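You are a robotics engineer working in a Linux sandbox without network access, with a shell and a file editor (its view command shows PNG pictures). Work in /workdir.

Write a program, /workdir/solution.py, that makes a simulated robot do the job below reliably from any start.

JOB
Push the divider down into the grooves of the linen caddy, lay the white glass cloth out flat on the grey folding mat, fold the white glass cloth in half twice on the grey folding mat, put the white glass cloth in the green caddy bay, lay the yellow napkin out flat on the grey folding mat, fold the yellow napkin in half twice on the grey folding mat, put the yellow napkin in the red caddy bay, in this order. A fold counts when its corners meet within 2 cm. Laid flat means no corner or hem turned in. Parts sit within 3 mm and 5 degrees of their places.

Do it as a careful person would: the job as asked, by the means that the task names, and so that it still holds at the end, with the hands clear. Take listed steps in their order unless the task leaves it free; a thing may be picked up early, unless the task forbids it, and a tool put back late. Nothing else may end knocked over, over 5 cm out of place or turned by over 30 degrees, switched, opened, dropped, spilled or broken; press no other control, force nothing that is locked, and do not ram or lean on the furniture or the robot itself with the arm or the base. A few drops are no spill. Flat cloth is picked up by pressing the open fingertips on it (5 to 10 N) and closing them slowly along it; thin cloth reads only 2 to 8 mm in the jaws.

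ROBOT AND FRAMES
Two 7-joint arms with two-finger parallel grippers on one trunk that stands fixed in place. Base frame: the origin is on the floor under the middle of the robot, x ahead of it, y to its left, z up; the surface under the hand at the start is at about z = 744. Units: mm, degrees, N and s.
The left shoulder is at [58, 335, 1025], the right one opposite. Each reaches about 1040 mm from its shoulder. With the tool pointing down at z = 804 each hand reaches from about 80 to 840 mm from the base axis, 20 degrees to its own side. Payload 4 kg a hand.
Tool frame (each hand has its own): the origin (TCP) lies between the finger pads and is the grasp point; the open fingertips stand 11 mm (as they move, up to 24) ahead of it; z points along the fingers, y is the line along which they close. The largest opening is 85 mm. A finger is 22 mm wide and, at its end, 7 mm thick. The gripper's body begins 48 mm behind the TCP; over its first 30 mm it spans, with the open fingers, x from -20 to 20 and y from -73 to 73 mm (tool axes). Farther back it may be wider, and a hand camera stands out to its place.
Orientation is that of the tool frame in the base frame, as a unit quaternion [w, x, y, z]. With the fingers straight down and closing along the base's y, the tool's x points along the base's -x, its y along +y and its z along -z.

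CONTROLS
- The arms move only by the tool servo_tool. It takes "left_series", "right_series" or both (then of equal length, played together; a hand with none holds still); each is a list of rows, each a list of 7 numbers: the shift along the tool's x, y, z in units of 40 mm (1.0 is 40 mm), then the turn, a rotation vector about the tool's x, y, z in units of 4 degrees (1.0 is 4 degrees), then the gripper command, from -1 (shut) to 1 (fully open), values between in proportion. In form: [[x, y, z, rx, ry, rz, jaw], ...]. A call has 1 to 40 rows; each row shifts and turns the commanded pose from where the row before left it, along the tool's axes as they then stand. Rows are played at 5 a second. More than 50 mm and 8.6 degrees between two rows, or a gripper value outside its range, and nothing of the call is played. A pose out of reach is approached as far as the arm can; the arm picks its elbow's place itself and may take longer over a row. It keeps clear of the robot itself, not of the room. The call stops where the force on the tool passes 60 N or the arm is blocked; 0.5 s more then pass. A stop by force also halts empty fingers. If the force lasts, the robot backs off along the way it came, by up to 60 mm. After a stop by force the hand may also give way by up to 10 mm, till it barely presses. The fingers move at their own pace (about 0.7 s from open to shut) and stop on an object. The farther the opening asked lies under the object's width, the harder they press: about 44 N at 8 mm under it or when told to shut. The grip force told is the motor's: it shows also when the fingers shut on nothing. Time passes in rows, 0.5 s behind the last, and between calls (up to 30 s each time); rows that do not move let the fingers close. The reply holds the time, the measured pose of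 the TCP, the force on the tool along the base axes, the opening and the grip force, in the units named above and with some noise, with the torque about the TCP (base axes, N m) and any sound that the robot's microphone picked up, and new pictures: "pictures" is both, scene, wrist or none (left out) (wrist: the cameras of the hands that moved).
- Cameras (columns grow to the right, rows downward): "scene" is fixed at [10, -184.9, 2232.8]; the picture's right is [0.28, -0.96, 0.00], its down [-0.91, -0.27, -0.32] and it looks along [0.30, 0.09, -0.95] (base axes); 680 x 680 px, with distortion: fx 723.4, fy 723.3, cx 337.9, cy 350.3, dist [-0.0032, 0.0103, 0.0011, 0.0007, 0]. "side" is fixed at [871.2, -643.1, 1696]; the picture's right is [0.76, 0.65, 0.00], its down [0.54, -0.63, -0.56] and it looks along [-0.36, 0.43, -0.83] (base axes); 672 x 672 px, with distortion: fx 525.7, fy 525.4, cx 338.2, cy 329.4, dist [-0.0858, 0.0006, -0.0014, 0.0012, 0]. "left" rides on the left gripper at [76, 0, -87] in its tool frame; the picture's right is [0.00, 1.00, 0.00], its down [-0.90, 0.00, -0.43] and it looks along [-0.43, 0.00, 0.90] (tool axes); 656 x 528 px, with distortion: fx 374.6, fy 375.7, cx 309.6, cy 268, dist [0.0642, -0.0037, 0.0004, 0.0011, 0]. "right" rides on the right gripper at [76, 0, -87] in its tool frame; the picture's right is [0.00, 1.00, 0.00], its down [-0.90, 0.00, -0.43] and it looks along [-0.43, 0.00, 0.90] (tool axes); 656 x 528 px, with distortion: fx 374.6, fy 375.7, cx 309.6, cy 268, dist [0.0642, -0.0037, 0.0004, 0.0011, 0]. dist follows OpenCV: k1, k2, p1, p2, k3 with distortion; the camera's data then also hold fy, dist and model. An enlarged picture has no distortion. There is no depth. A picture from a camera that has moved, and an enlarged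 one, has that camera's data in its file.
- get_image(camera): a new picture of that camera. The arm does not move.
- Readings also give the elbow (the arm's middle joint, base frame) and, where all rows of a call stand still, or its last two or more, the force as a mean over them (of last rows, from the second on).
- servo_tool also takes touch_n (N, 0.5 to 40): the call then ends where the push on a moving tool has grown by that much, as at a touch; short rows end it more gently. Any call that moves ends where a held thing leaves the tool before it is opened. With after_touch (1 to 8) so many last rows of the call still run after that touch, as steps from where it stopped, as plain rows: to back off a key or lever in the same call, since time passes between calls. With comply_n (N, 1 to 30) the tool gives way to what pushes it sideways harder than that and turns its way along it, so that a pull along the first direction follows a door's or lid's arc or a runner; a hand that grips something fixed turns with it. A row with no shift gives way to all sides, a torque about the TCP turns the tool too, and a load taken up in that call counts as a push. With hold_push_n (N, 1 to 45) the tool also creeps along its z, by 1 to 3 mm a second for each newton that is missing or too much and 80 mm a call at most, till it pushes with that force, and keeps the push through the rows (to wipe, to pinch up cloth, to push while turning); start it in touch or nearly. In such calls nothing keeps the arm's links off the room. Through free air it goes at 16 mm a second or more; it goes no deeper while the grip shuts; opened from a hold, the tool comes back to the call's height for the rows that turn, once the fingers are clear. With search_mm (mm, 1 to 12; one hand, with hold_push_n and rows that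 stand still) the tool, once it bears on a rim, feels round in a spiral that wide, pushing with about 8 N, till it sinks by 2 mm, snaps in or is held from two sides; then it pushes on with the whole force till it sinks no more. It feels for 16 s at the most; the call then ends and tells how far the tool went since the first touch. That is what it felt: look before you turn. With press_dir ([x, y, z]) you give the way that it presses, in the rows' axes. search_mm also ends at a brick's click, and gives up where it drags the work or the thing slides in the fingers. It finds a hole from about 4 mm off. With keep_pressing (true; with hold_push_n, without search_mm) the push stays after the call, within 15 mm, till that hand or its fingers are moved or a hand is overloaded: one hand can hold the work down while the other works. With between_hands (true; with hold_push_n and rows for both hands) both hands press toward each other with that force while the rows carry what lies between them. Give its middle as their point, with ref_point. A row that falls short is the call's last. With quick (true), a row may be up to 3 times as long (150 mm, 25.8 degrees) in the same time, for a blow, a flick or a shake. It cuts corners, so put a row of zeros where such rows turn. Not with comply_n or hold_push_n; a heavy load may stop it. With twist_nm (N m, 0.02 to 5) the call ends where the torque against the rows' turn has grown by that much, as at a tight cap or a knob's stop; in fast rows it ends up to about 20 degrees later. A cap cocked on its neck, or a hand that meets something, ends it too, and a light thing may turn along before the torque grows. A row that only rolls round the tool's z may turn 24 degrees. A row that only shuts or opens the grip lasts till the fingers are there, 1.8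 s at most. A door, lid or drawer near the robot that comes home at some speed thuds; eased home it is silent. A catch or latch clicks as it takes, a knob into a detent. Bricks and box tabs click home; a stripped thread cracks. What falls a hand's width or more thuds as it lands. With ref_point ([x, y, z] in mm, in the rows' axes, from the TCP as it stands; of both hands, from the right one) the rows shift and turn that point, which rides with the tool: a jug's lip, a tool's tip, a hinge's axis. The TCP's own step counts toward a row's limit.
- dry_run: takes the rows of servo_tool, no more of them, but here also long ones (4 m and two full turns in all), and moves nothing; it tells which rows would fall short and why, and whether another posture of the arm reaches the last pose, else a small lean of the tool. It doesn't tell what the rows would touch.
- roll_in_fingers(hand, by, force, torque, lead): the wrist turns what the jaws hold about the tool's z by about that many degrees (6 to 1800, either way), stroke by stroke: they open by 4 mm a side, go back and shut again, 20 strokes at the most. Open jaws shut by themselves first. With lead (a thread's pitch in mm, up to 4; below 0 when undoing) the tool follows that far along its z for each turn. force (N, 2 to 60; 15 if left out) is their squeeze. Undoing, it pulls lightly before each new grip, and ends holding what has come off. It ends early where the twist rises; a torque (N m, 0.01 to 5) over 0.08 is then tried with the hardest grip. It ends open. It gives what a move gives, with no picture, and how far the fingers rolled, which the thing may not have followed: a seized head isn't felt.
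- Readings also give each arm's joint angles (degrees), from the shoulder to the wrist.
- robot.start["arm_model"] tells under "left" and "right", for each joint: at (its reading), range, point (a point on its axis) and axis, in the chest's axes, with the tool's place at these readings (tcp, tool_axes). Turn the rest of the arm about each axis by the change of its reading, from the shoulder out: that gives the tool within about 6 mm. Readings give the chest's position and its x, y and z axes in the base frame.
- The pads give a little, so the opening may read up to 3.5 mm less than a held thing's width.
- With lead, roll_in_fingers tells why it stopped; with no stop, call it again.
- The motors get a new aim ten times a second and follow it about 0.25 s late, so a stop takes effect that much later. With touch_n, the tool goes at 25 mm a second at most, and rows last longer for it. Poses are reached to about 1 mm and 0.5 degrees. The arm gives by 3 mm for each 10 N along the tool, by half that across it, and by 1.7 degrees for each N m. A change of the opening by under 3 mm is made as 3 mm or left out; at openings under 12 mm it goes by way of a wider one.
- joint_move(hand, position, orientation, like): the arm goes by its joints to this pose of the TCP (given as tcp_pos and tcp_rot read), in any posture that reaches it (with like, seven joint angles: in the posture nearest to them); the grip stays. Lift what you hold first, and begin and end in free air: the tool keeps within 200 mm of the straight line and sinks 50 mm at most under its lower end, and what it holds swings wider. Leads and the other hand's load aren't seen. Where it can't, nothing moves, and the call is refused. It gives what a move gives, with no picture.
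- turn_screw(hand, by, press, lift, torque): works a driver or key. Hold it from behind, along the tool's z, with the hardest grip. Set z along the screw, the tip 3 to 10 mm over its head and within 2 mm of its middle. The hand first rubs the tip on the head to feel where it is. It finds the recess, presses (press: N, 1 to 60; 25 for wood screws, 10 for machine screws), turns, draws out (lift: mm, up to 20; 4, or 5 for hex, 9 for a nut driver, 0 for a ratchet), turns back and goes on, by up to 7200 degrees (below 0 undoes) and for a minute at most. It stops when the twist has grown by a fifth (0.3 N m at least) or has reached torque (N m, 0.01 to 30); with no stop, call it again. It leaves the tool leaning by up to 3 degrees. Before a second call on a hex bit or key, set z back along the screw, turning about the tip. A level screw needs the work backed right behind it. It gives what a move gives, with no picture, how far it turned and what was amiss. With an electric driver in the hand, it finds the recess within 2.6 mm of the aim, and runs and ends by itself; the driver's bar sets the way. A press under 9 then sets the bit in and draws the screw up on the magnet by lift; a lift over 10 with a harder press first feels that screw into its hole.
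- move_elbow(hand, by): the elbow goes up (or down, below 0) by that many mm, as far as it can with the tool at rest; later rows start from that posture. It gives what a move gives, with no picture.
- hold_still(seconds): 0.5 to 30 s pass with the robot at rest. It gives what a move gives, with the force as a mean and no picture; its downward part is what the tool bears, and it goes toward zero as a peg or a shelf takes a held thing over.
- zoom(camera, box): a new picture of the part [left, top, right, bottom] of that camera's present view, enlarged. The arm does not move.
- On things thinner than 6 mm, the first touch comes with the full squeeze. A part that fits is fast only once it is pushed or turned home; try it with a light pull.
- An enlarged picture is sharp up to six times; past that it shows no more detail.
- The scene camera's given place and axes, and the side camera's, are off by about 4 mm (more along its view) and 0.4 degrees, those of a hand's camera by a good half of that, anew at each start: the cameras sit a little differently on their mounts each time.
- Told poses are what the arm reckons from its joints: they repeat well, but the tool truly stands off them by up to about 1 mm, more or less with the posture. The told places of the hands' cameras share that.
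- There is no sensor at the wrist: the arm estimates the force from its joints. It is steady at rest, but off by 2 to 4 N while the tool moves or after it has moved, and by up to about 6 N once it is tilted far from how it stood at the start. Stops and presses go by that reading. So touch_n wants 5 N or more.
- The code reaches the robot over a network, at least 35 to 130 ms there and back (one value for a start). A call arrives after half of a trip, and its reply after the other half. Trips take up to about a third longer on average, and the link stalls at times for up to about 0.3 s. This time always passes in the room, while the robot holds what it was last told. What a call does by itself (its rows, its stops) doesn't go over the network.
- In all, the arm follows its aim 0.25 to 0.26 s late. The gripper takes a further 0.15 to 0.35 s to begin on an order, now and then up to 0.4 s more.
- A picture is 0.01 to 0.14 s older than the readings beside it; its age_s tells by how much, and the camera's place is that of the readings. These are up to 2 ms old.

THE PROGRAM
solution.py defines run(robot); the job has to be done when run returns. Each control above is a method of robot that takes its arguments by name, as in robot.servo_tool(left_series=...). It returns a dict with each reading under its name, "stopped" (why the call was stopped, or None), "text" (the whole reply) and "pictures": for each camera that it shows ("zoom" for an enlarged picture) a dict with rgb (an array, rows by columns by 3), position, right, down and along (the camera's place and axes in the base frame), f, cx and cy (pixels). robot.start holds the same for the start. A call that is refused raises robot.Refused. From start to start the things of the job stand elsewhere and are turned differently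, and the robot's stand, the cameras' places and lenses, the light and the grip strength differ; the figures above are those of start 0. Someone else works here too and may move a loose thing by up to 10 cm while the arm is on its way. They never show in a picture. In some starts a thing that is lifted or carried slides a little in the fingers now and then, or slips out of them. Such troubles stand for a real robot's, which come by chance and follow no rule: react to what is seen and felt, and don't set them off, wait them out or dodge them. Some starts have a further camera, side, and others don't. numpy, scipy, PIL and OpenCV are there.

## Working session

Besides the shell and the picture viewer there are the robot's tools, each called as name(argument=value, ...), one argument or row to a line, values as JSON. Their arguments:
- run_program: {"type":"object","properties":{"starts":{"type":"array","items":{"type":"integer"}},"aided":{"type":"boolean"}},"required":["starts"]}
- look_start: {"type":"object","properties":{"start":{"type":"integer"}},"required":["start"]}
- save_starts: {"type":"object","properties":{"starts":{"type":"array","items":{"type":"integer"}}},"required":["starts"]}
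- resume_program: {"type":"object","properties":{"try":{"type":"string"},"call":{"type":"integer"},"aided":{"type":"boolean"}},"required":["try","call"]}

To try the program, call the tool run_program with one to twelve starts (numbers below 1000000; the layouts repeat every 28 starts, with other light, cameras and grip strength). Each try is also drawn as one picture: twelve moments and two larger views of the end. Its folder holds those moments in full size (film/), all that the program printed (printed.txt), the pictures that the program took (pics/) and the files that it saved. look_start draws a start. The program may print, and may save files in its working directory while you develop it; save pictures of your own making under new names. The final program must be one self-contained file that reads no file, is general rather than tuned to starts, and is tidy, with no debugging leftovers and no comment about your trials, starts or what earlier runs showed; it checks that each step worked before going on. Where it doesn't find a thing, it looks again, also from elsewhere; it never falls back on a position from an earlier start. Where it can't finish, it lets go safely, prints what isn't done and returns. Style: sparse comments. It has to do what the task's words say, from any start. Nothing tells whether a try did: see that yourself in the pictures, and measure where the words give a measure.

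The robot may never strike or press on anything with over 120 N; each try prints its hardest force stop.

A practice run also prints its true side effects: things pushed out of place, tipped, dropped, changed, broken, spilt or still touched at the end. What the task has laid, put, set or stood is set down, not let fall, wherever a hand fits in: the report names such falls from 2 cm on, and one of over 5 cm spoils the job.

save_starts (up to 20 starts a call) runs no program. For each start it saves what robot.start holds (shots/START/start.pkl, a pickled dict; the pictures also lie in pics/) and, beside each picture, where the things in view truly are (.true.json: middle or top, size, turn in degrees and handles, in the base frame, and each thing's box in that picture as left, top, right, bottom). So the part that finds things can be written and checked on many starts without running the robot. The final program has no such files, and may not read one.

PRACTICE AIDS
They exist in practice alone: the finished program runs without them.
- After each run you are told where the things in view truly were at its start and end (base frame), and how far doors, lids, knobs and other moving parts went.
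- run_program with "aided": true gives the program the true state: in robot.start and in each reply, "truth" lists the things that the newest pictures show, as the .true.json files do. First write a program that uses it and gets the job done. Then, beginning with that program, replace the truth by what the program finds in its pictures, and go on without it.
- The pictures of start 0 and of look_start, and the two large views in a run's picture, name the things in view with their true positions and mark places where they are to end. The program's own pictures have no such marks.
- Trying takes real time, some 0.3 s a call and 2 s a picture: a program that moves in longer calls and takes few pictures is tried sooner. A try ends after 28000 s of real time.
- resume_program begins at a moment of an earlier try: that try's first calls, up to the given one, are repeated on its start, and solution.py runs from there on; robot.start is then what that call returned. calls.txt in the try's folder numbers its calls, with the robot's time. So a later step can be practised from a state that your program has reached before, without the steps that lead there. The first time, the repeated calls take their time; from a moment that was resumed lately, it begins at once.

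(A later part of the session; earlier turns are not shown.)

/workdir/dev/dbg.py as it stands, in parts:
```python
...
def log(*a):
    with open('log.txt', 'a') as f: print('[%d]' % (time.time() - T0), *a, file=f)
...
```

```bash
cd /workdir; cat > dev/f5.sh <<'EOF'
#!/bin/bash
for d in $(ls -d /workdir/runs/$1_start* | sort -V); do [ -n "$2" ] && [[ ! " $2 " =~ " ${d##*_start} " ]] && continue; echo -n "== ${d##*_start} "; grep -A4 -E "spots" $d/log.txt | grep -E "shut|pinch " > /tmp/keep; (grep -nE "VARIANT|TROUBLE|SPREAD|spots|!!|Error|NUDGE|SLIP|flat\?|REACH|stage|hang s" $d/log.txt; grep -nFf /tmp/keep $d/log.txt) | sort -n | grep -vE "gate|down a|draped|gripped|shut" | sed 's/^[0-9]*:\[[0-9]*\] //; s/len.*t [0-9]*//; s/ at \[.*//; s/^white //; s/^yellow //; s/stopped in row//; s/; the commanded.*//; s/(the readings.*//; s/  stage//' | tr -d ",':" | cut -c1-100; done
EOF
chmod +x dev/f5.sh; dev/f5.sh 055
```

```text
== 11 VARIANT {}
spots gapL [11 5] gapR [1 9]  [[121 2] [-10 1]]
  pinch [(1.9 26.8) (2.4 26.2)]
 pinched in [13 15 17 18] b [-12 2 1 -9] [0 2] [-1 6]
 775 in [12 20 22 18] b [-11 2 1 -8] [0 -2] [-1 1]
 830 in [53 58 59 56] b [-5 2 2 -2] [-2 -2] [-1 0]
  hang s [-17 -4 -11 -22] b [63 59 52 44] z [35 39 32 35] [(1.9 27.1) (1.9 27.0)]
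see a [6 -6 -1 1] b [9 1 -1 -9] SPREAD 18
flat? [300 107 300 250] 0.542 [96 128 126 106]
== 39 VARIANT {ew 40}
spots gapL [12 1] gapR [2 5]  [[124 2] [-7 2]]
  pinch [(1.9 22.9) (2.3 22.4)]
 pinched in [12 16 16 16] b [-13 1 2 -12] [0 2] [2 1]
 775 in [18 19 19 21] b [-6 1 3 -5] [-1 -1] [0 1]
 830 in [58 62 61 55] b [4 5 6 0] [-1 -1] [2 0]
  hang s [-15 3 -8 -19] b [58 62 48 43] z [37 45 28 33] [(1.9 23.1) (2.3 23.2)]
see a [4 -14 4 6] b [11 6 -10 -8] SPREAD 25
flat? [289 158 317 122] 0.419 [101 106 152 112]
== 67 VARIANT {ew 54 gap 0}
spots gapL [13 3] gapR [1 8]  [[121 1] [-10 0]]
  !! 120.8  4 (left hand) the held thing left the tool
  pinch [(6.8 26.8) (1.9 31.9)]
 pinched in [15 23 26 22] b [1 9 11 5] [0 6] [2 0]
 775 in [16 24 26 22] b [2 4 6 5] [1 0] [2 -2]
 830 in [56 54 57 58] b [1 -3 -2 4] [0 -2] [1 0]
  hang s [-24 3 -11 -21] b [53 39 30 43] z [32 36 29 33] [(1.9 12.4) (1.9 31.6)]
see a [7 -10 1 1] b [12 -1 -11 0] SPREAD 24
flat? [321 131 287 254] 0.562 [112 101 97 108]
== 95 VARIANT {slide 0 e_in 12 e_lean 12 gap 0}
spots gapL [12 5] gapR [3 5]  [[121 3] [2 2]]
  pinch [(1.9 36.2) (4.8 8.8)]
 pinched in [22 16 16 23] b [-9 2 3 -9] [0 2] [0 -1]
 775 in [21 21 21 22] b [-8 0 1 -9] [1 -1] [-1 -3]
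 830 in [60 57 57 57] b [0 3 4 -3] [1 -1] [0 -2]
  hang s [-28 -2 -8 -26] b [51 49 36 33] z [30 37 26 32] [(1.9 35.5) (4.8 9.0)]
see a [6 -12 3 3] b [12 4 -7 -9] SPREAD 22
flat? [346 140 269 272] 0.577 [105 110 92 107]
== 123 VARIANT {slide 0 e_in 12 e_lean 7 gap 0}
spots gapL [17 2] gapR [2 3]  [[120 3] [2 1]]
  pinch [(2.0 27.1) (2.4 26.8)]
 pinched in [17 21 19 14] b [-6 5 5 -10] [1 2] [1 3]
 775 in [20 22 20 13] b [1 3 2 -10] [0 0] [0 0]
 830 in [54 49 45 39] b [1 1 -1 -13] [1 -1] [1 0]
  hang s [-2 19 34 -6] b [67 60 8 -63] z [30 38 3 -4] [(2.0 27.0) (2.0 26.2)]
flat? [305 270 360 273] 0.943 [102 137 92 93]
== 151 VARIANT {slide 0 e_in 9 e_lean 16 gap 0 ew 40}
spots gapL [15 4] gapR [2 4]  [[122 2] [-1 0]]
  pinch [(2.0 21.8) (4.4 22.0)]
 pinched in [15 17 19 17] b [-10 3 5 -7] [0 2] [0 6]
 775 in [19 19 22 20] b [-6 2 4 -5] [0 -1] [0 0]
 830 in [56 60 62 55] b [-2 2 4 -1] [0 1] [-1 -1]
  hang s [-18 -4 -11 -20] b [56 42 37 41] z [30 34 29 32] [(2.0 21.7) (4.4 22.5)]
see a [6 -8 0 2] b [13 -2 -7 -3] SPREAD 21
flat? [345 268 354 274] 0.971 [97 108 97 104]
spots gapL [14 2] gapR [1 2]  [[113 3] [-9 1]]
  pinch [(2.0 21.8) (2.7 22.0)]
 pinched in [19 15 13 19] b [-12 -9 -7 -5] [0 2] [2 0]
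 775 in [21 20 17 19] b [-11 -6 -4 -5] [0 -1] [2 -1]
 830 in [60 58 55 57] b [-10 0 2 -4] [0 0] [1 -1]
  hang s [-20 8 -1 -15] b [46 49 44 39] z [38 42 32 32] [(2.0 21.6) (2.7 21.4)]
see a [7 -22 4 12] b [1 3 0 -4] SPREAD 37
== 179 VARIANT {}
spots gapL [14 4] gapR [1 5]  [[123 3] [-10 2]]
  pinch [(2.0 39.5) (2.0 39.9)]
 pinched in [13 13 16 16] b [-14 2 3 -10] [0 -1] [0 -1]
 775 in [16 16 18 19] b [-9 1 3 -6] [0 -2] [1 -1]
 830 in [57 55 57 57] b [-5 2 3 -2] [0 -2] [1 -2]
  hang s [-21 -4 -12 -20] b [54 50 45 38] z [33 36 30 34] [(2.0 40.1) (2.0 40.1)]
see a [5 -6 -1 2] b [7 1 -1 -7] SPREAD 15
see a [23 -39 2 14] b [6 8 -2 -12] SPREAD 63
  SHORT {right [6 -35 35]} [([394 202 836] [49 55 -20 60 17 66 -54])] REACH
see a [18 -35 3 14] b [7 7 -3 -10] SPREAD 54
  !! 221.4  29 (right hand) the arm was blocked
  !! 223.5  8 (right hand) the arm was blocked
  !! 228.3  22 (left hand) the arm was blocked
flat? [240 139 175 125] 0.305 [110 133 162 110]
== 207 VARIANT {ew 40}
spots gapL [8 4] gapR [2 9]  [[121 4] [-12 2]]
  pinch [(1.9 26.4) (2.4 26.1)]
 pinched in [10 18 19 16] b [-10 1 3 -7] [-1 -2] [0 5]
 775 in [15 20 21 21] b [-6 1 3 -3] [-2 -2] [0 0]
 830 in [57 59 61 60] b [-1 3 5 1] [-1 -2] [0 -1]
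  hang s [-11 15 8 -5] b [55 51 50 43] z [35 38 34 35] [(1.9 26.4) (1.9 26.7)]
see a [8 -7 -1 0] b [7 -1 -2 -4] SPREAD 17
flat? [321 273 359 270] 0.952 [111 118 91 104]
== 235 VARIANT {ew 54 gap 0}
spots gapL [15 3] gapR [1 8]  [[121 4] [-10 3]]
  pinch [(1.9 35.2) (2.3 35.7)]
 pinched in [25 22 27 37] b [3 8 10 8] [1 0] [0 1]
 775 in [27 28 33 39] b [4 11 13 9] [1 0] [-2 -2]
 830 in [66 67 72 77] b [7 16 18 11] [1 -1] [1 -1]
  hang s [-39 3 -8 -29] b [65 68 64 49] z [46 50 46 53] [(1.9 36.4) (2.3 35.5)]
see a [8 -5 0 -3] b [9 0 -1 -8] SPREAD 20
flat? [326 280 356 269] 0.952 [103 111 96 98]
== 263 VARIANT {slide 0 e_in 12 e_lean 12 gap 0}
spots gapL [16 2] gapR [1 2]  [[120 5] [1 4]]
  pinch [(2.0 43.7) (3.6 43.4)]
 pinched in [17 22 22 19] b [-4 5 7 -1] [1 6] [-1 7]
 775 in [22 22 22 23] b [-1 5 7 1] [0 -2] [0 0]
 830 in [60 60 58 59] b [4 3 5 5] [0 -1] [-1 -2]
  hang s [-18 1 -5 -15] b [57 58 49 46] z [31 39 29 32] [(2.0 43.8) (3.2 44.0)]
see a [8 -13 1 4] b [9 5 -8 -6] SPREAD 21
  !! 215.5  4 (left hand) the held thing left the tool
flat? [20 276 111 314] 0.309 [128 114 121 105]
== 291 VARIANT {slide 0 e_in 12 e_lean 7 gap 0}
spots gapL [11 4] gapR [1 4]  [[122 2] [2 0]]
  pinch [(2.1 25.1) (4.0 3.1)]
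 pinched in [14 19 18 17] b [-5 3 2 -5] [-1 0] [0 0]
 775 in [19 20 20 19] b [-3 3 1 -5] [0 -1] [-1 -1]
 830 in [55 56 55 54] b [-4 -1 -2 -6] [-1 -2] [0 -2]
  hang s [-26 5 -3 -18] b [53 50 37 36] z [32 37 24 33] [(2.1 24.5) (2.7 24.6)]
see a [7 -12 4 2] b [12 5 -11 -6] SPREAD 23
flat? [332 139 262 268] 0.559 [106 119 95 104]
== 319 VARIANT {slide 0 e_in 9 e_lean 16 gap 0 ew 40}
spots gapL [13 2] gapR [0 3]  [[122 3] [0 1]]
  pinch [(2.2 27.4) (4.0 28.0)]
 pinched in [17 15 15 18] b [-1 -3 -2 1] [-2 0] [1 3]
 775 in [20 20 20 20] b [2 -2 -1 2] [0 -1] [1 1]
 830 in [58 61 60 57] b [7 -1 -1 7] [-1 0] [2 -1]
  hang s [-7 13 10 -5] b [60 49 41 47] z [32 37 30 33] [(2.2 28.1) (4.0 27.4)]
see a [7 -11 1 3] b [13 -3 -10 1] SPREAD 24
flat? [347 268 360 271] 0.966 [97 107 99 105]
spots gapL [45 -7] gapR [0 -4]  [[116 8] [-4 12]]
  pinch [(4.7 3.9) (2.2 28.1)]
 pinched in [28 16 5 9] b [13 3 -2 -4] [-1 2] [6 4]
 775 in [28 17 5 12] b [13 2 -4 -3] [-1 0] [3 0]
 830 in [59 55 42 42] b [9 -3 -7 -9] [-2 0] [1 -2]
  hang s [-6 -2 4 13] b [76 62 2 -19] z [25 52 4 0] [(4.3 3.2) (2.2 27.6)]
```

```bash
cd /workdir && wc -l src/*.py && cat src/cloth.py
```

```text
  244 src/cloth.py
  193 src/divider.py
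   14 src/main.py
  307 src/motion.py
   61 src/room.py
  328 src/sight.py
 1147 total


class Cloth:
    """Lays one cloth out on the mat, folds it twice and puts it in its bay."""

    def __init__(self, room, colour, depth, breadth, bay):
        self.room, self.arms, self.eyes, self.mat = room, room.arms, room.eyes, room.mat
        self.colour, self.depth, self.breadth, self.bay = colour, depth, breadth, bay
        self.near = self.mat + at((60, 385), 0)
        self.outline = None

    def see(self, height, z):
        """Looks at the cloth from above, and again until the picture holds all of it."""
        for attempt in range(4):
            h = "left" if self.near[1] > self.mat[1] + 200 else "right"
            self.room.park("right" if h == "left" else "left")
            view = self.eyes.overview(h, self.near, height + 40 * attempt)
            patch = Patch([view], grid(self.near, (400, 400), z, 1.5))
            outline = Outline(patch, self.colour, patch.points[..., 0] > self.room.edge)
            note(self, 'see', view, outline)
            if outline.area < self.depth * self.breadth / 12:
                self.near = self.mat + Y * (0, 385, -200, 0)[attempt]
                continue
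            self.near, self.outline = outline.middle(), outline
            if outline.whole:
                break
        if self.outline is None:
            raise Trouble(f"the {self.colour} cloth can't be found")
        return self.outline

    def corners(self):
        return self.outline.corners(self.outline.axis(X))

    def corner_spots(self, side=-X):
        """For each hand, where it pinches its corner on that side, and the ways along the two edges from there."""
        corners, spots = self.corners()[::-int(side[0])], {}
        for h, (own, other, opposite) in zip(HANDS, ((0, 1, 3), (1, 0, 2))):
            across, along = (unit(corners[i] - corners[own]) for i in (other, opposite))
            spots[h] = at(corners[own] + along * 15 + across * 30, 743), across, along
        return spots

    def awkward(self, h, spot, margin):
        """How far a spot lies out of reach, off the table or on the mat's step."""
        off_mat = max(abs(spot - self.mat)[:2] - MAT_SIZE / 2 - (12, 30))
        return (max(0, max(self.room.edge + 22, 258) + margin - spot[0]) + max(0, margin - off_mat)
                + self.arms.out_of_reach(h, spot + UP * TIP, upright(180), margin))

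    def bring_within_reach(self):
        """Pulls each near corner to where its hand can pinch it; pushed cloth would only buckle."""
        for _ in range(3):
            spots = {h: spot for h, spot in self.corner_spots().items() if self.awkward(h, spot[0], 0) > 2}
            if not spots:
                return
            for h, (spot, across, along) in spots.items():
                shifts = [by for by in grid(-X * 50, (180, 120), 0, 6).reshape(-1, 3) if by @ across > -0.25 * norm(by) and norm(by) > 35]
                by = min(shifts, key=lambda by: norm(by) + 20 * self.awkward(h, spot + by, 14))
                ahead = 50 * np.maximum(0, (unit(by) @ along, unit(by) @ across))
                point = spot + along * (25 + ahead[0]) + across * (10 + ahead[1] + np.clip(-by @ along, 0, 110))
                log('drag', h, 'by', I(by), 'at', I(point - spot), 'spot', I(spot - self.mat))
                self.arms.drag("left", point, by, 8, 10, closing_along(across))
            self.near = self.near + by / 2
            self.see(560, TABLE + 2)

    def stow(self):
        self.see(560, TABLE + 2)
        self.bring_within_reach()
        for attempts_left in (2, 1, 0):
            self.lay()
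            try:
                self.fold_across()
                self.fold_along()
            except Slip:
                log('SLIP')
                self.see(480, MAT_TOP + 1)
                continue
            if self.square_up() or not attempts_left:
                return self.put_away()
            self.open_out()
        raise Trouble(f"the {self.colour} cloth keeps slipping from the fingers")

    def lay(self):
        side = -X
        for _ in range(5):
            with contextlib.suppress(Slip):
                self.hang_and_drape(side)
                side = -side
            self.see(480, MAT_TOP + 1)
            if self.lies_flat():
                return
        raise Trouble(f"the {self.colour} cloth won't lie flat")

    def lies_flat(self):
        corners = self.corners()
        sides = np.linalg.norm(corners - np.roll(corners, -1, 0), axis=1)
        log('flat?', I(sides), round(self.outline.area / self.depth / self.breadth, 3), I([self.outline.corner_angle(c) for c in corners]))
        return (np.all(abs(self.outline.points - self.mat)[:, :2] < MAT_SIZE / 2 + 3)
                and np.all(sides > np.tile((self.breadth, self.depth), 2) - 20)
                and max(map(self.outline.corner_angle, corners)) < 112
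                and self.outline.area > 0.93 * self.depth * self.breadth)

    def hang_and_drape(self, side):
        """Lifts the cloth by its corners on that side and draws it down onto the mat from the other."""
        arms, depth = self.arms, self.depth
        spots = self.corner_spots(side)
        lean = min(lean for lean in range(0, 41, 2) if lean == 40 or all(
            arms.spare_reach(h, p + UP * TIP, leaned(upright(180), -X, lean)) > 0 for h, (p, _, _) in spots.items()))
        arms.pinch({h: (p, p + across * 22, leaned(closing_along(across), left_of(across) * -SIDE[h], lean), 44)
                    for h, (p, across, _) in spots.items()})
        pair = Pair(arms, lean)
        pair.carry([(at(pair.middle - side * 8, 783), pair.line, lean)], step=15)
        pair.gap = self.breadth - 97
        goal, top = flat(self.mat - Y * 10), 750 + depth
        start, end = goal - side * 165, goal + side * (depth / 2 - 10)

        def station(p, z, lean, line=Y):
            return at(p, z), line, -lean * side[0]

        rise, way = pair.middle - side * 70, start - pair.middle
        pair.follow([station(rise + way * 0.1, 935, 10, pair.line), station(rise + way * 0.35, top, 15, pair.line)]
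                    + [station(start, top, 15)] * 6, step=30)
        log('  hang', grips(arms), I(corners(arms, self.colour) - at(start, 745)))
        pair.follow([station(start + side * 15, top - 74, 15), station(start + side * 90, top - 100, 15),
                     station(start + side * 180, top - 170, 10), station(end - side * 15, 790, 5), station(end, 772, 0)], step=16)
        pair.follow([station(end, 748, 0)], step=12)
        arms.press(HANDS, 8)
        arms.follow({h: [arms.pose(h, arms.place(h) + SIDE[h] * Y * w / 2, None, w) for w in (14, 22, 30, 38, 46, 52, 52)]
                     for h in HANDS}, hold_push_n=8)
        arms.shift(HANDS, UP * 35 - X * 5)
        self.near = self.mat

    def fold_across(self):
        """Lifts the cloth by the middles of its sides and lays the hanging halves down together."""
        arms, half = self.arms, self.depth / 2
        near_left, near_right, far_right, far_left = self.corners()
        line = unit(far_left - far_right)
        left = at(far_left + unit(near_left - far_left) * (half - 6) - line * 19, 742)
        right = at(far_right + unit(near_right - far_right) * (half + 2) + line * 19, 742)
        yaw = heading(left - right)
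        arms.pinch({"left": (left, left, upright(yaw + 180), 46), "right": (right, right, upright(yaw), 46)})
        pair, line, way = Pair(arms), toward(104), toward(14)
        stretch = np.clip((norm(flat(self.mat - arms.shoulder["left"])) - 580) / 100, 0, 1)
        self.near = self.mat + at((-28, -3), 0) + at((-30, 20), 0) * stretch
        spine, hang = self.near + way * (half / 2 + 5), 722 + half
        pair.carry([(at(pair.middle, 775), pair.line)], step=15)
        pair.carry([(at(pair.middle, hang + 25), pair.line)], step=20)
        pair.carry([(at(spine - way * (half + 45), hang + 30), line)], step=20, turn=4)
        log('  hang', grips(arms))
        pair.follow([(at(spine - way * (half - 15), hang - 20), line), (at(spine - way * 45, 773), line),
                     (at(spine - way * 15, 755), line)], step=15)
        arms.move({h: (arms.place(h) + way * 15, None, 32) for h in HANDS}, step=5)
        arms.shift(HANDS, way * 30, step=10)
        arms.shift(HANDS, UP * 50)
        self.see(420, MAT_TOP + 2)

    def fold_along(self):
        """Bares the lower layer at the open edge, lifts the strip there and at its spine and lays it down doubled."""
        arms, half = self.arms, self.breadth / 2
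        line = self.outline.axis(toward(14))
        way = -left_of(line)
        middle = at(self.near + way * 0.7, 746)
        V = dict(dict(cut=self.breadth / 20 - 7, gap=2, sw=46, ew=46, e_in=-0.5, e_lean=0, slide=8), **self.V)
        end = self.outline.edge(self.outline.edge(middle, line, 25) - line * 100, way, 15)
        arms.drag("right", at(end - way * 35, 747), way * V['cut'], frame=upright(heading(line) + 90))
        if V['slide']: arms.drag("right", at(self.outline.edge(middle, line, 25) - line * 65, 747), line * V['slide'])
        self.see(420, MAT_TOP + 2)
        spine = self.outline.edge(middle, line, 25)
        middle = at(np.mean([self.outline.edge(spine - line * 20, side, 12) for side in (way, -way)], 0), 746) + way * 0.5
        spine = at(self.outline.edge(middle, line, 25) - line * 12, 748)
        hem = at(self.outline.edge(middle, -line, 12) + line * V['e_in'], 746 + V['e_lean'] * 0.19)
        note(self, 'spots', spine, hem)
        frames = leaned(upright(heading(line) + 180), line, 4), leaned(upright(heading(line)), -line, V['e_lean'])
        stage(self, way, 'flat')
        arms.pinch({h: (p, p, frame, w) for h, p, frame, w in zip(HANDS, (spine, hem), frames, (V['sw'], V['ew']))}, 24)
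        stage(self, way, 'pinched')
        pair = Pair(arms)
        pair.gap += V['gap']
        end = pair.middle + way * max(50, half + hem[1] - 65)

        def station(back, z):
            return at(end - way * back, 745 + z), pair.line

        for z in (775, 830):
            pair.carry([(at(pair.middle, z), pair.line)], step=18); stage(self, way, z)
        pair.carry([(at(pair.middle, 762 + half), pair.line), station(half + 95, half + 17)], step=18)
        hang_note(self, way)
        pair.follow([station(half + 70, half - 15), station(half + 25, half - 22), station(25, 28), station(0, 10)], step=14)
        self.way = way; note(self, 'draped')
        arms.grip(HANDS, 26)
        pair.gap += 56
        pair.follow([(*station(0, 20), 0, 26), (*station(0, 70), 0, 26)], step=12)
        self.room.park("left")
        self.room.park("right")
        self.near, self.way = end - way * half / 2, way
        self.see(350, MAT_TOP + 7)

    def open_out(self):
        """Unrolls the packet by its top corner and frees the other near corner, ready to be laid anew."""
        way, line = self.way, left_of(self.way)
        corner = self.outline.corners(line)[0]
        self.slide("left", at(corner + way * 35 + line * 40, 750), line * 50 - way * (self.breadth + 10), 8, 12, closing_along(way))
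        self.near = corner - way * self.breadth / 2 + line * 90
        self.see(560, MAT_TOP)
        self.slide("right", at(self.corners()[1] - way * 55 + line * 45, 747), way * 25 - line * 15, 8, 6, closing_along(way))
        self.see(560, MAT_TOP)

    def slide(self, h, *how):
        self.room.park("right" if h == "left" else "left")
        self.arms.drag(h, *how)

    def put_away(self):
        """Takes the packet by its last fold and draws it over the caddy's wall into the bay."""
        arms, outline = self.arms, self.outline
        caddy = self.room.find_caddy(filled=self.bay == "red")
        way = outline.axis(self.way)
        front = outline.points[(outline.points - self.near) @ way > self.breadth / 8] @ left_of(way)
        middle = self.near + left_of(way) * ((front.min() + front.max()) / 2 - self.near @ left_of(way))
        nose = at(outline.edge(middle, way, 11), 747)
        arms.pinch({"right": (nose - way * 7 + UP * 2.3, nose - way * 22, leaned(closing_along(way), way, 9), 30)}, 12)
        note(self, 'gripped')
        bay = flat(caddy.bay(self.bay))
        into = min((-caddy.line, caddy.line, caddy.to_green, -caddy.to_green), key=lambda way: way[1])
        beyond = (bay - caddy.middle) @ into > BAY_OFFSET / 2

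        def over(p, way, z):
            return at(p, z + TIP), closing_along(way), SHUT

        start, gate = flat(arms.tip("right")), bay - into * (150 + 2 * BAY_OFFSET * beyond)
        length = norm(gate - start)
        curve = interpolate.CubicHermiteSpline((0, 1), (start, gate), (way * length, into * length))
        arms.follow({"right": [over(curve(s), unit(curve(s, 1)) + way * (1 - s) + into * s, 755 + 52 * s)
                               for s in np.linspace(0.1, 1, 10)]}, step=15)
        self.way = into; note(self, 'gate')
        end = min(self.breadth / 4 - 18, 64 if abs(into @ caddy.to_green) > 0.5 else 74)
        route = [(-240, 807), (-140, 838), (-60, 838)] if beyond else [(-30, 807)]
        arms.follow({"right": [over(bay + into * along, into, z) for along, z in route + [(end - 15, 790), (end, 762)]]}, step=15)
        note(self, 'down')
        log('  down', grips(arms))
        arms.move({"right": (arms.place("right") + into * 4 + UP * 2, None, 26)}, step=3)
        arms.shift(["right"], UP * 80)
        self.near, self.way = bay, into
        if end < self.breadth / 4 - 20:
            note(self, 'released')
            arms.drag("right", at(bay + into * 55, 756), into * 14, 6, 3)
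        self.see(330, CADDY_FLOOR + 7)
```

```bash
cd /workdir && cat src/motion.py
```

```text
import contextlib
import itertools
import math

import cv2
import numpy as np
from scipy import interpolate, ndimage, optimize
from scipy.spatial.transform import Rotation

HANDS = ("left", "right")
SIDE = {"left": 1.0, "right": -1.0}
X, Y, UP = np.eye(3)
TIP = 24.0
SHUT, OPEN = 0.0, 85.0
CAMERA = np.array([76.0, 0.0, -87.0])

TABLE, MAT_TOP, CADDY_FLOOR, CADDY_RIM = 740.0, 744.0, 747.0, 782.0
MAT_SIZE, CADDY_HALF = np.array([350, 430]), np.array([203, 118])
BAY_OFFSET, FLOOR_GAP, FLOOR_HALF = 100.0, 13.1, 101.1
DIVIDER_FOOT, DIVIDER_HALF, DIVIDER_HEIGHT = 746.0, 108.5, 70.0
DIVIDER_OUTLINE = np.array([[-108.5, 0, 0], [108.5, 0, 0], [108.5, 0, 42], [41, 0, 70], [-41, 0, 70], [-108.5, 0, 42]])
RIM_SAMPLES = np.array([12, 5, 6, 6, 6, 5])


class Trouble(Exception):
    pass


class Slip(Exception):
    pass


def norm(v):
    return float(np.linalg.norm(v))


def unit(v):
    return np.asarray(v, float) / max(norm(v), 1e-9)


def at(p, z):
    return np.array([p[0], p[1], z], float)


def flat(v):
    return at(v, 0.0)


def left_of(v):
    return np.cross(UP, v)


def heading(v):
    return math.degrees(math.atan2(v[1], v[0]))


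def toward(degrees):
    return np.array([math.cos(math.radians(degrees)), math.sin(math.radians(degrees)), 0.0])


def outward(v):
    """The sense of a line that points ahead or to the left."""
    return v if v @ toward(50) > 0 else -v


def turned(axis, degrees):
    return Rotation.from_rotvec(unit(axis) * math.radians(degrees)).as_matrix()


def upright(yaw):
    """Fingers down; at yaw 180 they close along y with the camera on the far side."""
    return turned(UP, yaw) @ np.diag([-1.0, 1.0, -1.0])


def leaned(frame, way, degrees):
    """The frame with its wrist tipped toward a level direction."""
    return turned(np.cross(UP, way), degrees) @ frame


def split(frame, h):
    """Lean (a rotation vector) and yaw, in the span that this arm's last joint covers."""
    back = -frame[:, 2]
    lean = unit(np.cross(UP, back)) * math.acos(np.clip(back[2], -1, 1))
    level = Rotation.from_rotvec(-lean).as_matrix() @ frame
    seam = -SIDE[h] * 30
    return lean, (heading(-level[:, 0]) - seam) % 360 + seam


def blend(a, b, t, h):
    (lean_a, yaw_a), (lean_b, yaw_b) = split(a, h), split(b, h)
    lean = Rotation.from_rotvec(lean_a + (lean_b - lean_a) * t).as_matrix()
    return lean @ upright(yaw_a + (yaw_b - yaw_a) * t)


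def angle_between(a, b):
    return math.degrees(Rotation.from_matrix(a.T @ b).magnitude())


def closing_along(way, near_yaw=180.0):
    return upright((heading(way) - near_yaw) % 180 - 90 + near_yaw)


def tips_ahead(opening):
    return TIP - 13 * (opening / OPEN) ** 2.5


class Arms:
    def __init__(self, robot):
        self.robot = robot
        self.now = dict(robot.start)
        self.opening = {h: 85.0 for h in HANDS}
        chest = np.array(robot.start["chest position"], float)
        self.shoulder, self.span, self.hand_length = {}, {}, {}
        for h in HANDS:
            model = robot.start["arm_model"][h]
            points = np.array(model["point"], float)
            self.shoulder[h] = chest + points[1]
            self.span[h] = norm(points[3] - points[1]) + norm(points[5] - points[3])
            self.hand_length[h] = norm(model["tcp"] - points[5])

    def call(self, control, **arguments):
        reply = getattr(self.robot, control)(**arguments)
        self.now.update(reply)
        return reply

    def place(self, h):
        return np.array(self.now[h + "_tcp_pos"], float)

    def frame(self, h):
        w, x, y, z = self.now[h + "_tcp_rot"]
        return Rotation.from_quat([x, y, z, w]).as_matrix()

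    def tip(self, h):
        return self.place(h) + TIP * self.frame(h)[:, 2]

    def width(self, h):
        return self.now[h + "_width"]

    def force(self, h):
        return np.array(self.now[h + "_ft_force"], float)

    def spare_reach(self, h, place, frame):
        wrist = place - self.hand_length[h] * frame[:, 2]
        return self.span[h] - 12 - norm(wrist - self.shoulder[h])

    def out_of_reach(self, h, place, frame, margin):
        """By how much the wrist would be too far from the shoulder, or too near."""
        spare = self.spare_reach(h, place, frame)
        return max(0, margin - spare, margin + spare - self.span[h] + 262)

    def rows(self, h, poses):
        p, f = self.place(h), self.frame(h)
        rows = []
        for q, g, opening in poses:
            turn = Rotation.from_matrix(f.T @ g).as_rotvec(degrees=True)
            rows.append([*map(float, f.T @ (q - p) / 40), *map(float, turn / 4), opening / 42.5 - 1])
            p, f = q, g
        return rows

    def follow(self, paths, step=40.0, turn=7.0, **options):
        """Plays lists of (place, frame, opening), equally long for both hands, cut into rows."""
        last = {h: (self.place(h), self.frame(h)) for h in paths}
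        poses = {h: [] for h in paths}
        for i in range(len(next(iter(paths.values())))):
            count = 1
            for h, path in paths.items():
                (p, f), (q, g, _) = last[h], path[i]
                swing = sum(angle_between(blend(f, g, t, h), blend(f, g, t + 0.5, h)) for t in (0, 0.5))
                count = max(count, math.ceil(norm(q - p) / step), math.ceil(swing / turn))
            for h, path in paths.items():
                (p, f), (q, g, opening) = last[h], path[i]
                poses[h] += [(p + (q - p) * k / count, blend(f, g, k / count, h), opening)
                             for k in range(1, count + 1)]
                last[h] = q, g
        total = len(next(iter(poses.values())))
        for i in range(0, total, 40):
            series = {h + "_series": self.rows(h, poses[h][i:i + 40]) for h in poses}
            reply = self.call("servo_tool", **series, **options)
            for h in poses:
                self.opening[h] = poses[h][i:i + 40][-1][2]
            if reply["stopped"]:
                break
        return reply

    def pose(self, h, place=None, frame=None, opening=None):
        return (self.place(h) if place is None else np.asarray(place, float),
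                self.frame(h) if frame is None else frame,
                self.opening[h] if opening is None else float(opening))

    def move(self, goals, **options):
        return self.follow({h: [self.pose(h, *goal)] for h, goal in goals.items()}, **options)

    def shift(self, hands, by, **options):
        return self.move({h: (self.place(h) + by,) for h in hands}, **options)

    def grip(self, hands, opening):
        return self.move({h: (None, None, opening) for h in hands})

    def drawn_in(self, h, place, frame):
        """The place, or the nearest on the level way to the shoulder that the arm reaches."""
        back = unit(flat(self.shoulder[h] - place))
        while self.spare_reach(h, place, frame) < 3 and norm(flat(place - self.shoulder[h])) > 200:
            place = place + back * 5
        return place

    def travel(self, goals, height=870.0, **options):
        """Up, across and down, to (place, frame, opening) of each hand."""
        paths = {}
        for h, goal in goals.items():
            ends = self.pose(h), self.pose(h, *goal)
            paths[h] = [(self.drawn_in(h, at(p, max(p[2], height)), f), f, w) for p, f, w in ends] + [ends[1]]
        return self.follow(paths, **options)

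    def press(self, hands, push, rows=4):
        return self.follow({h: [self.pose(h)] * rows for h in hands}, hold_push_n=push)

    def drag(self, h, point, by, push=8.0, step=4.0, frame=None):
        """Presses the shut fingertips on a point and draws them along."""
        frame = self.reaching(h, point, closing_along(by) if frame is None else frame)
        self.travel({h: (point + UP * 30 - TIP * frame[:, 2], frame, SHUT)}, 830)
        self.shift([h], -UP * 27)
        self.press([h], push, 5)
        self.shift([h], by, step=step, hold_push_n=push)
        self.shift([h], UP * 35)

    def pinch(self, spots, push=8.0):
        """Presses the open fingertips on cloth and shuts them slowly; a spot is (start, end, frame, opening)."""
        def pose(h, done=0.0, lift=0.0):
            start, end, frame, opening = spots[h]
            width = min(opening + (13 - opening) * done, widest[h])
            return start + (end - start) * (1 - width / opening) + lift - tips_ahead(width) * frame[:, 2], frame, width

        middle, widest = np.mean([spot[0] for spot in spots.values()], 0), dict.fromkeys(spots, OPEN)
        self.travel({h: pose(h, 0, UP * 28 + unit(flat(spots[h][0] - middle)) * 15) for h in spots}, 830)
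        self.follow({h: [pose(h, 0, UP * 22), pose(h, 0, UP * 3)] for h in spots})
        self.press(spots, push)
        sunk = {h: self.place(h) - pose(h)[0] for h in spots}
        for _ in range(4):
            paths = {h: [pose(h, done / 5, sunk[h]) for done in range(1, 6)] for h in spots}
            if not self.follow(paths, hold_push_n=push)["stopped"]:
                break
            log('  stopped', grips(self))
            widest = {h: max(13, self.width(h)) for h in spots}
            self.opening.update(widest)
            self.press(spots, push)
        if push > 10:
            self.press(spots, 4, 3)
        self.grip(spots, SHUT)
        log('  shut', grips(self))
        for _ in range(2):
            if weak := [h for h in spots if self.now[h + "_finger_force"] < 15]:
                self.move({h: (None, None, min(4, self.width(h) + 2)) for h in weak})
                self.grip(weak, SHUT)
        log('  pinch', grips(self))

    def reaching(self, h, tip, frame):
        """The frame, leaned toward or away from the shoulder as far as it takes to reach the point."""
        inward = unit(flat(self.shoulder[h] - tip))
        for lean in sorted(range(-24, 40, 2), key=abs):
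            leaning = leaned(frame, inward, lean)
            if not self.out_of_reach(h, tip - TIP * leaning[:, 2], leaning, 3):
                return leaning
        return frame

    def unwind(self, h, place):
        """Goes by the joints to the place, elbow up and fingers down."""
        x, y, z, w = Rotation.from_matrix(upright(180)).as_quat()
        self.call("joint_move", hand=h, position=[float(v) for v in place],
                  orientation=[float(v) for v in (w, x, y, z)], like=[-25, 15, -30, 95, 8, 72, -10])


class Pair:
    """Both hands with cloth between them, moved as one."""

    def __init__(self, arms, lean=0.0):
        self.arms = arms
        left, right = (flat(arms.tip(h)) for h in HANDS)
        self.middle, self.line, self.gap = (left + right) / 2, unit(left - right), norm(left - right)
        self.frames = {h: leaned(arms.frame(h), left_of(self.line), -lean) for h in HANDS}

    def poses(self, middle, line, lean=0.0, opening=SHUT):
        """The wrists lean about their line as asked, and farther where the reach takes it."""
        turn = turned(UP, heading(line) - heading(self.line))
        tips = {h: middle + SIDE[h] * line * self.gap / 2 for h in HANDS}
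        for lean in np.arange(lean, 45):
            frames = {h: leaned(turn @ self.frames[h], left_of(line), lean) for h in HANDS}
            poses = {h: (tips[h] - TIP * frames[h][:, 2], frames[h], opening) for h in HANDS}
            if min(self.arms.spare_reach(h, *poses[h][:2]) for h in HANDS) > 3:
                break
        return poses

    def follow(self, stations, **options):
        poses = [self.poses(*station) for station in stations]
        reply = self.arms.follow({h: [pose[h] for pose in poses] for h in HANDS}, **options)
        return not reply["stopped"] and self.holds()

    def holds(self):
        return min(self.arms.width(h) for h in HANDS) > 0.8

    def carry(self, stations, **options):
        """Follows the stations; if the cloth slips from a hand, the other lays it down."""
        if not self.follow(stations, **options):
            tips = [self.arms.tip(h) for h in HANDS]
            self.follow([(at(np.mean(tips, 0), 752), unit(flat(tips[0] - tips[1])))], step=15)
            self.arms.grip(HANDS, 40)
            self.arms.shift(HANDS, UP * 50)
            raise Slip
```

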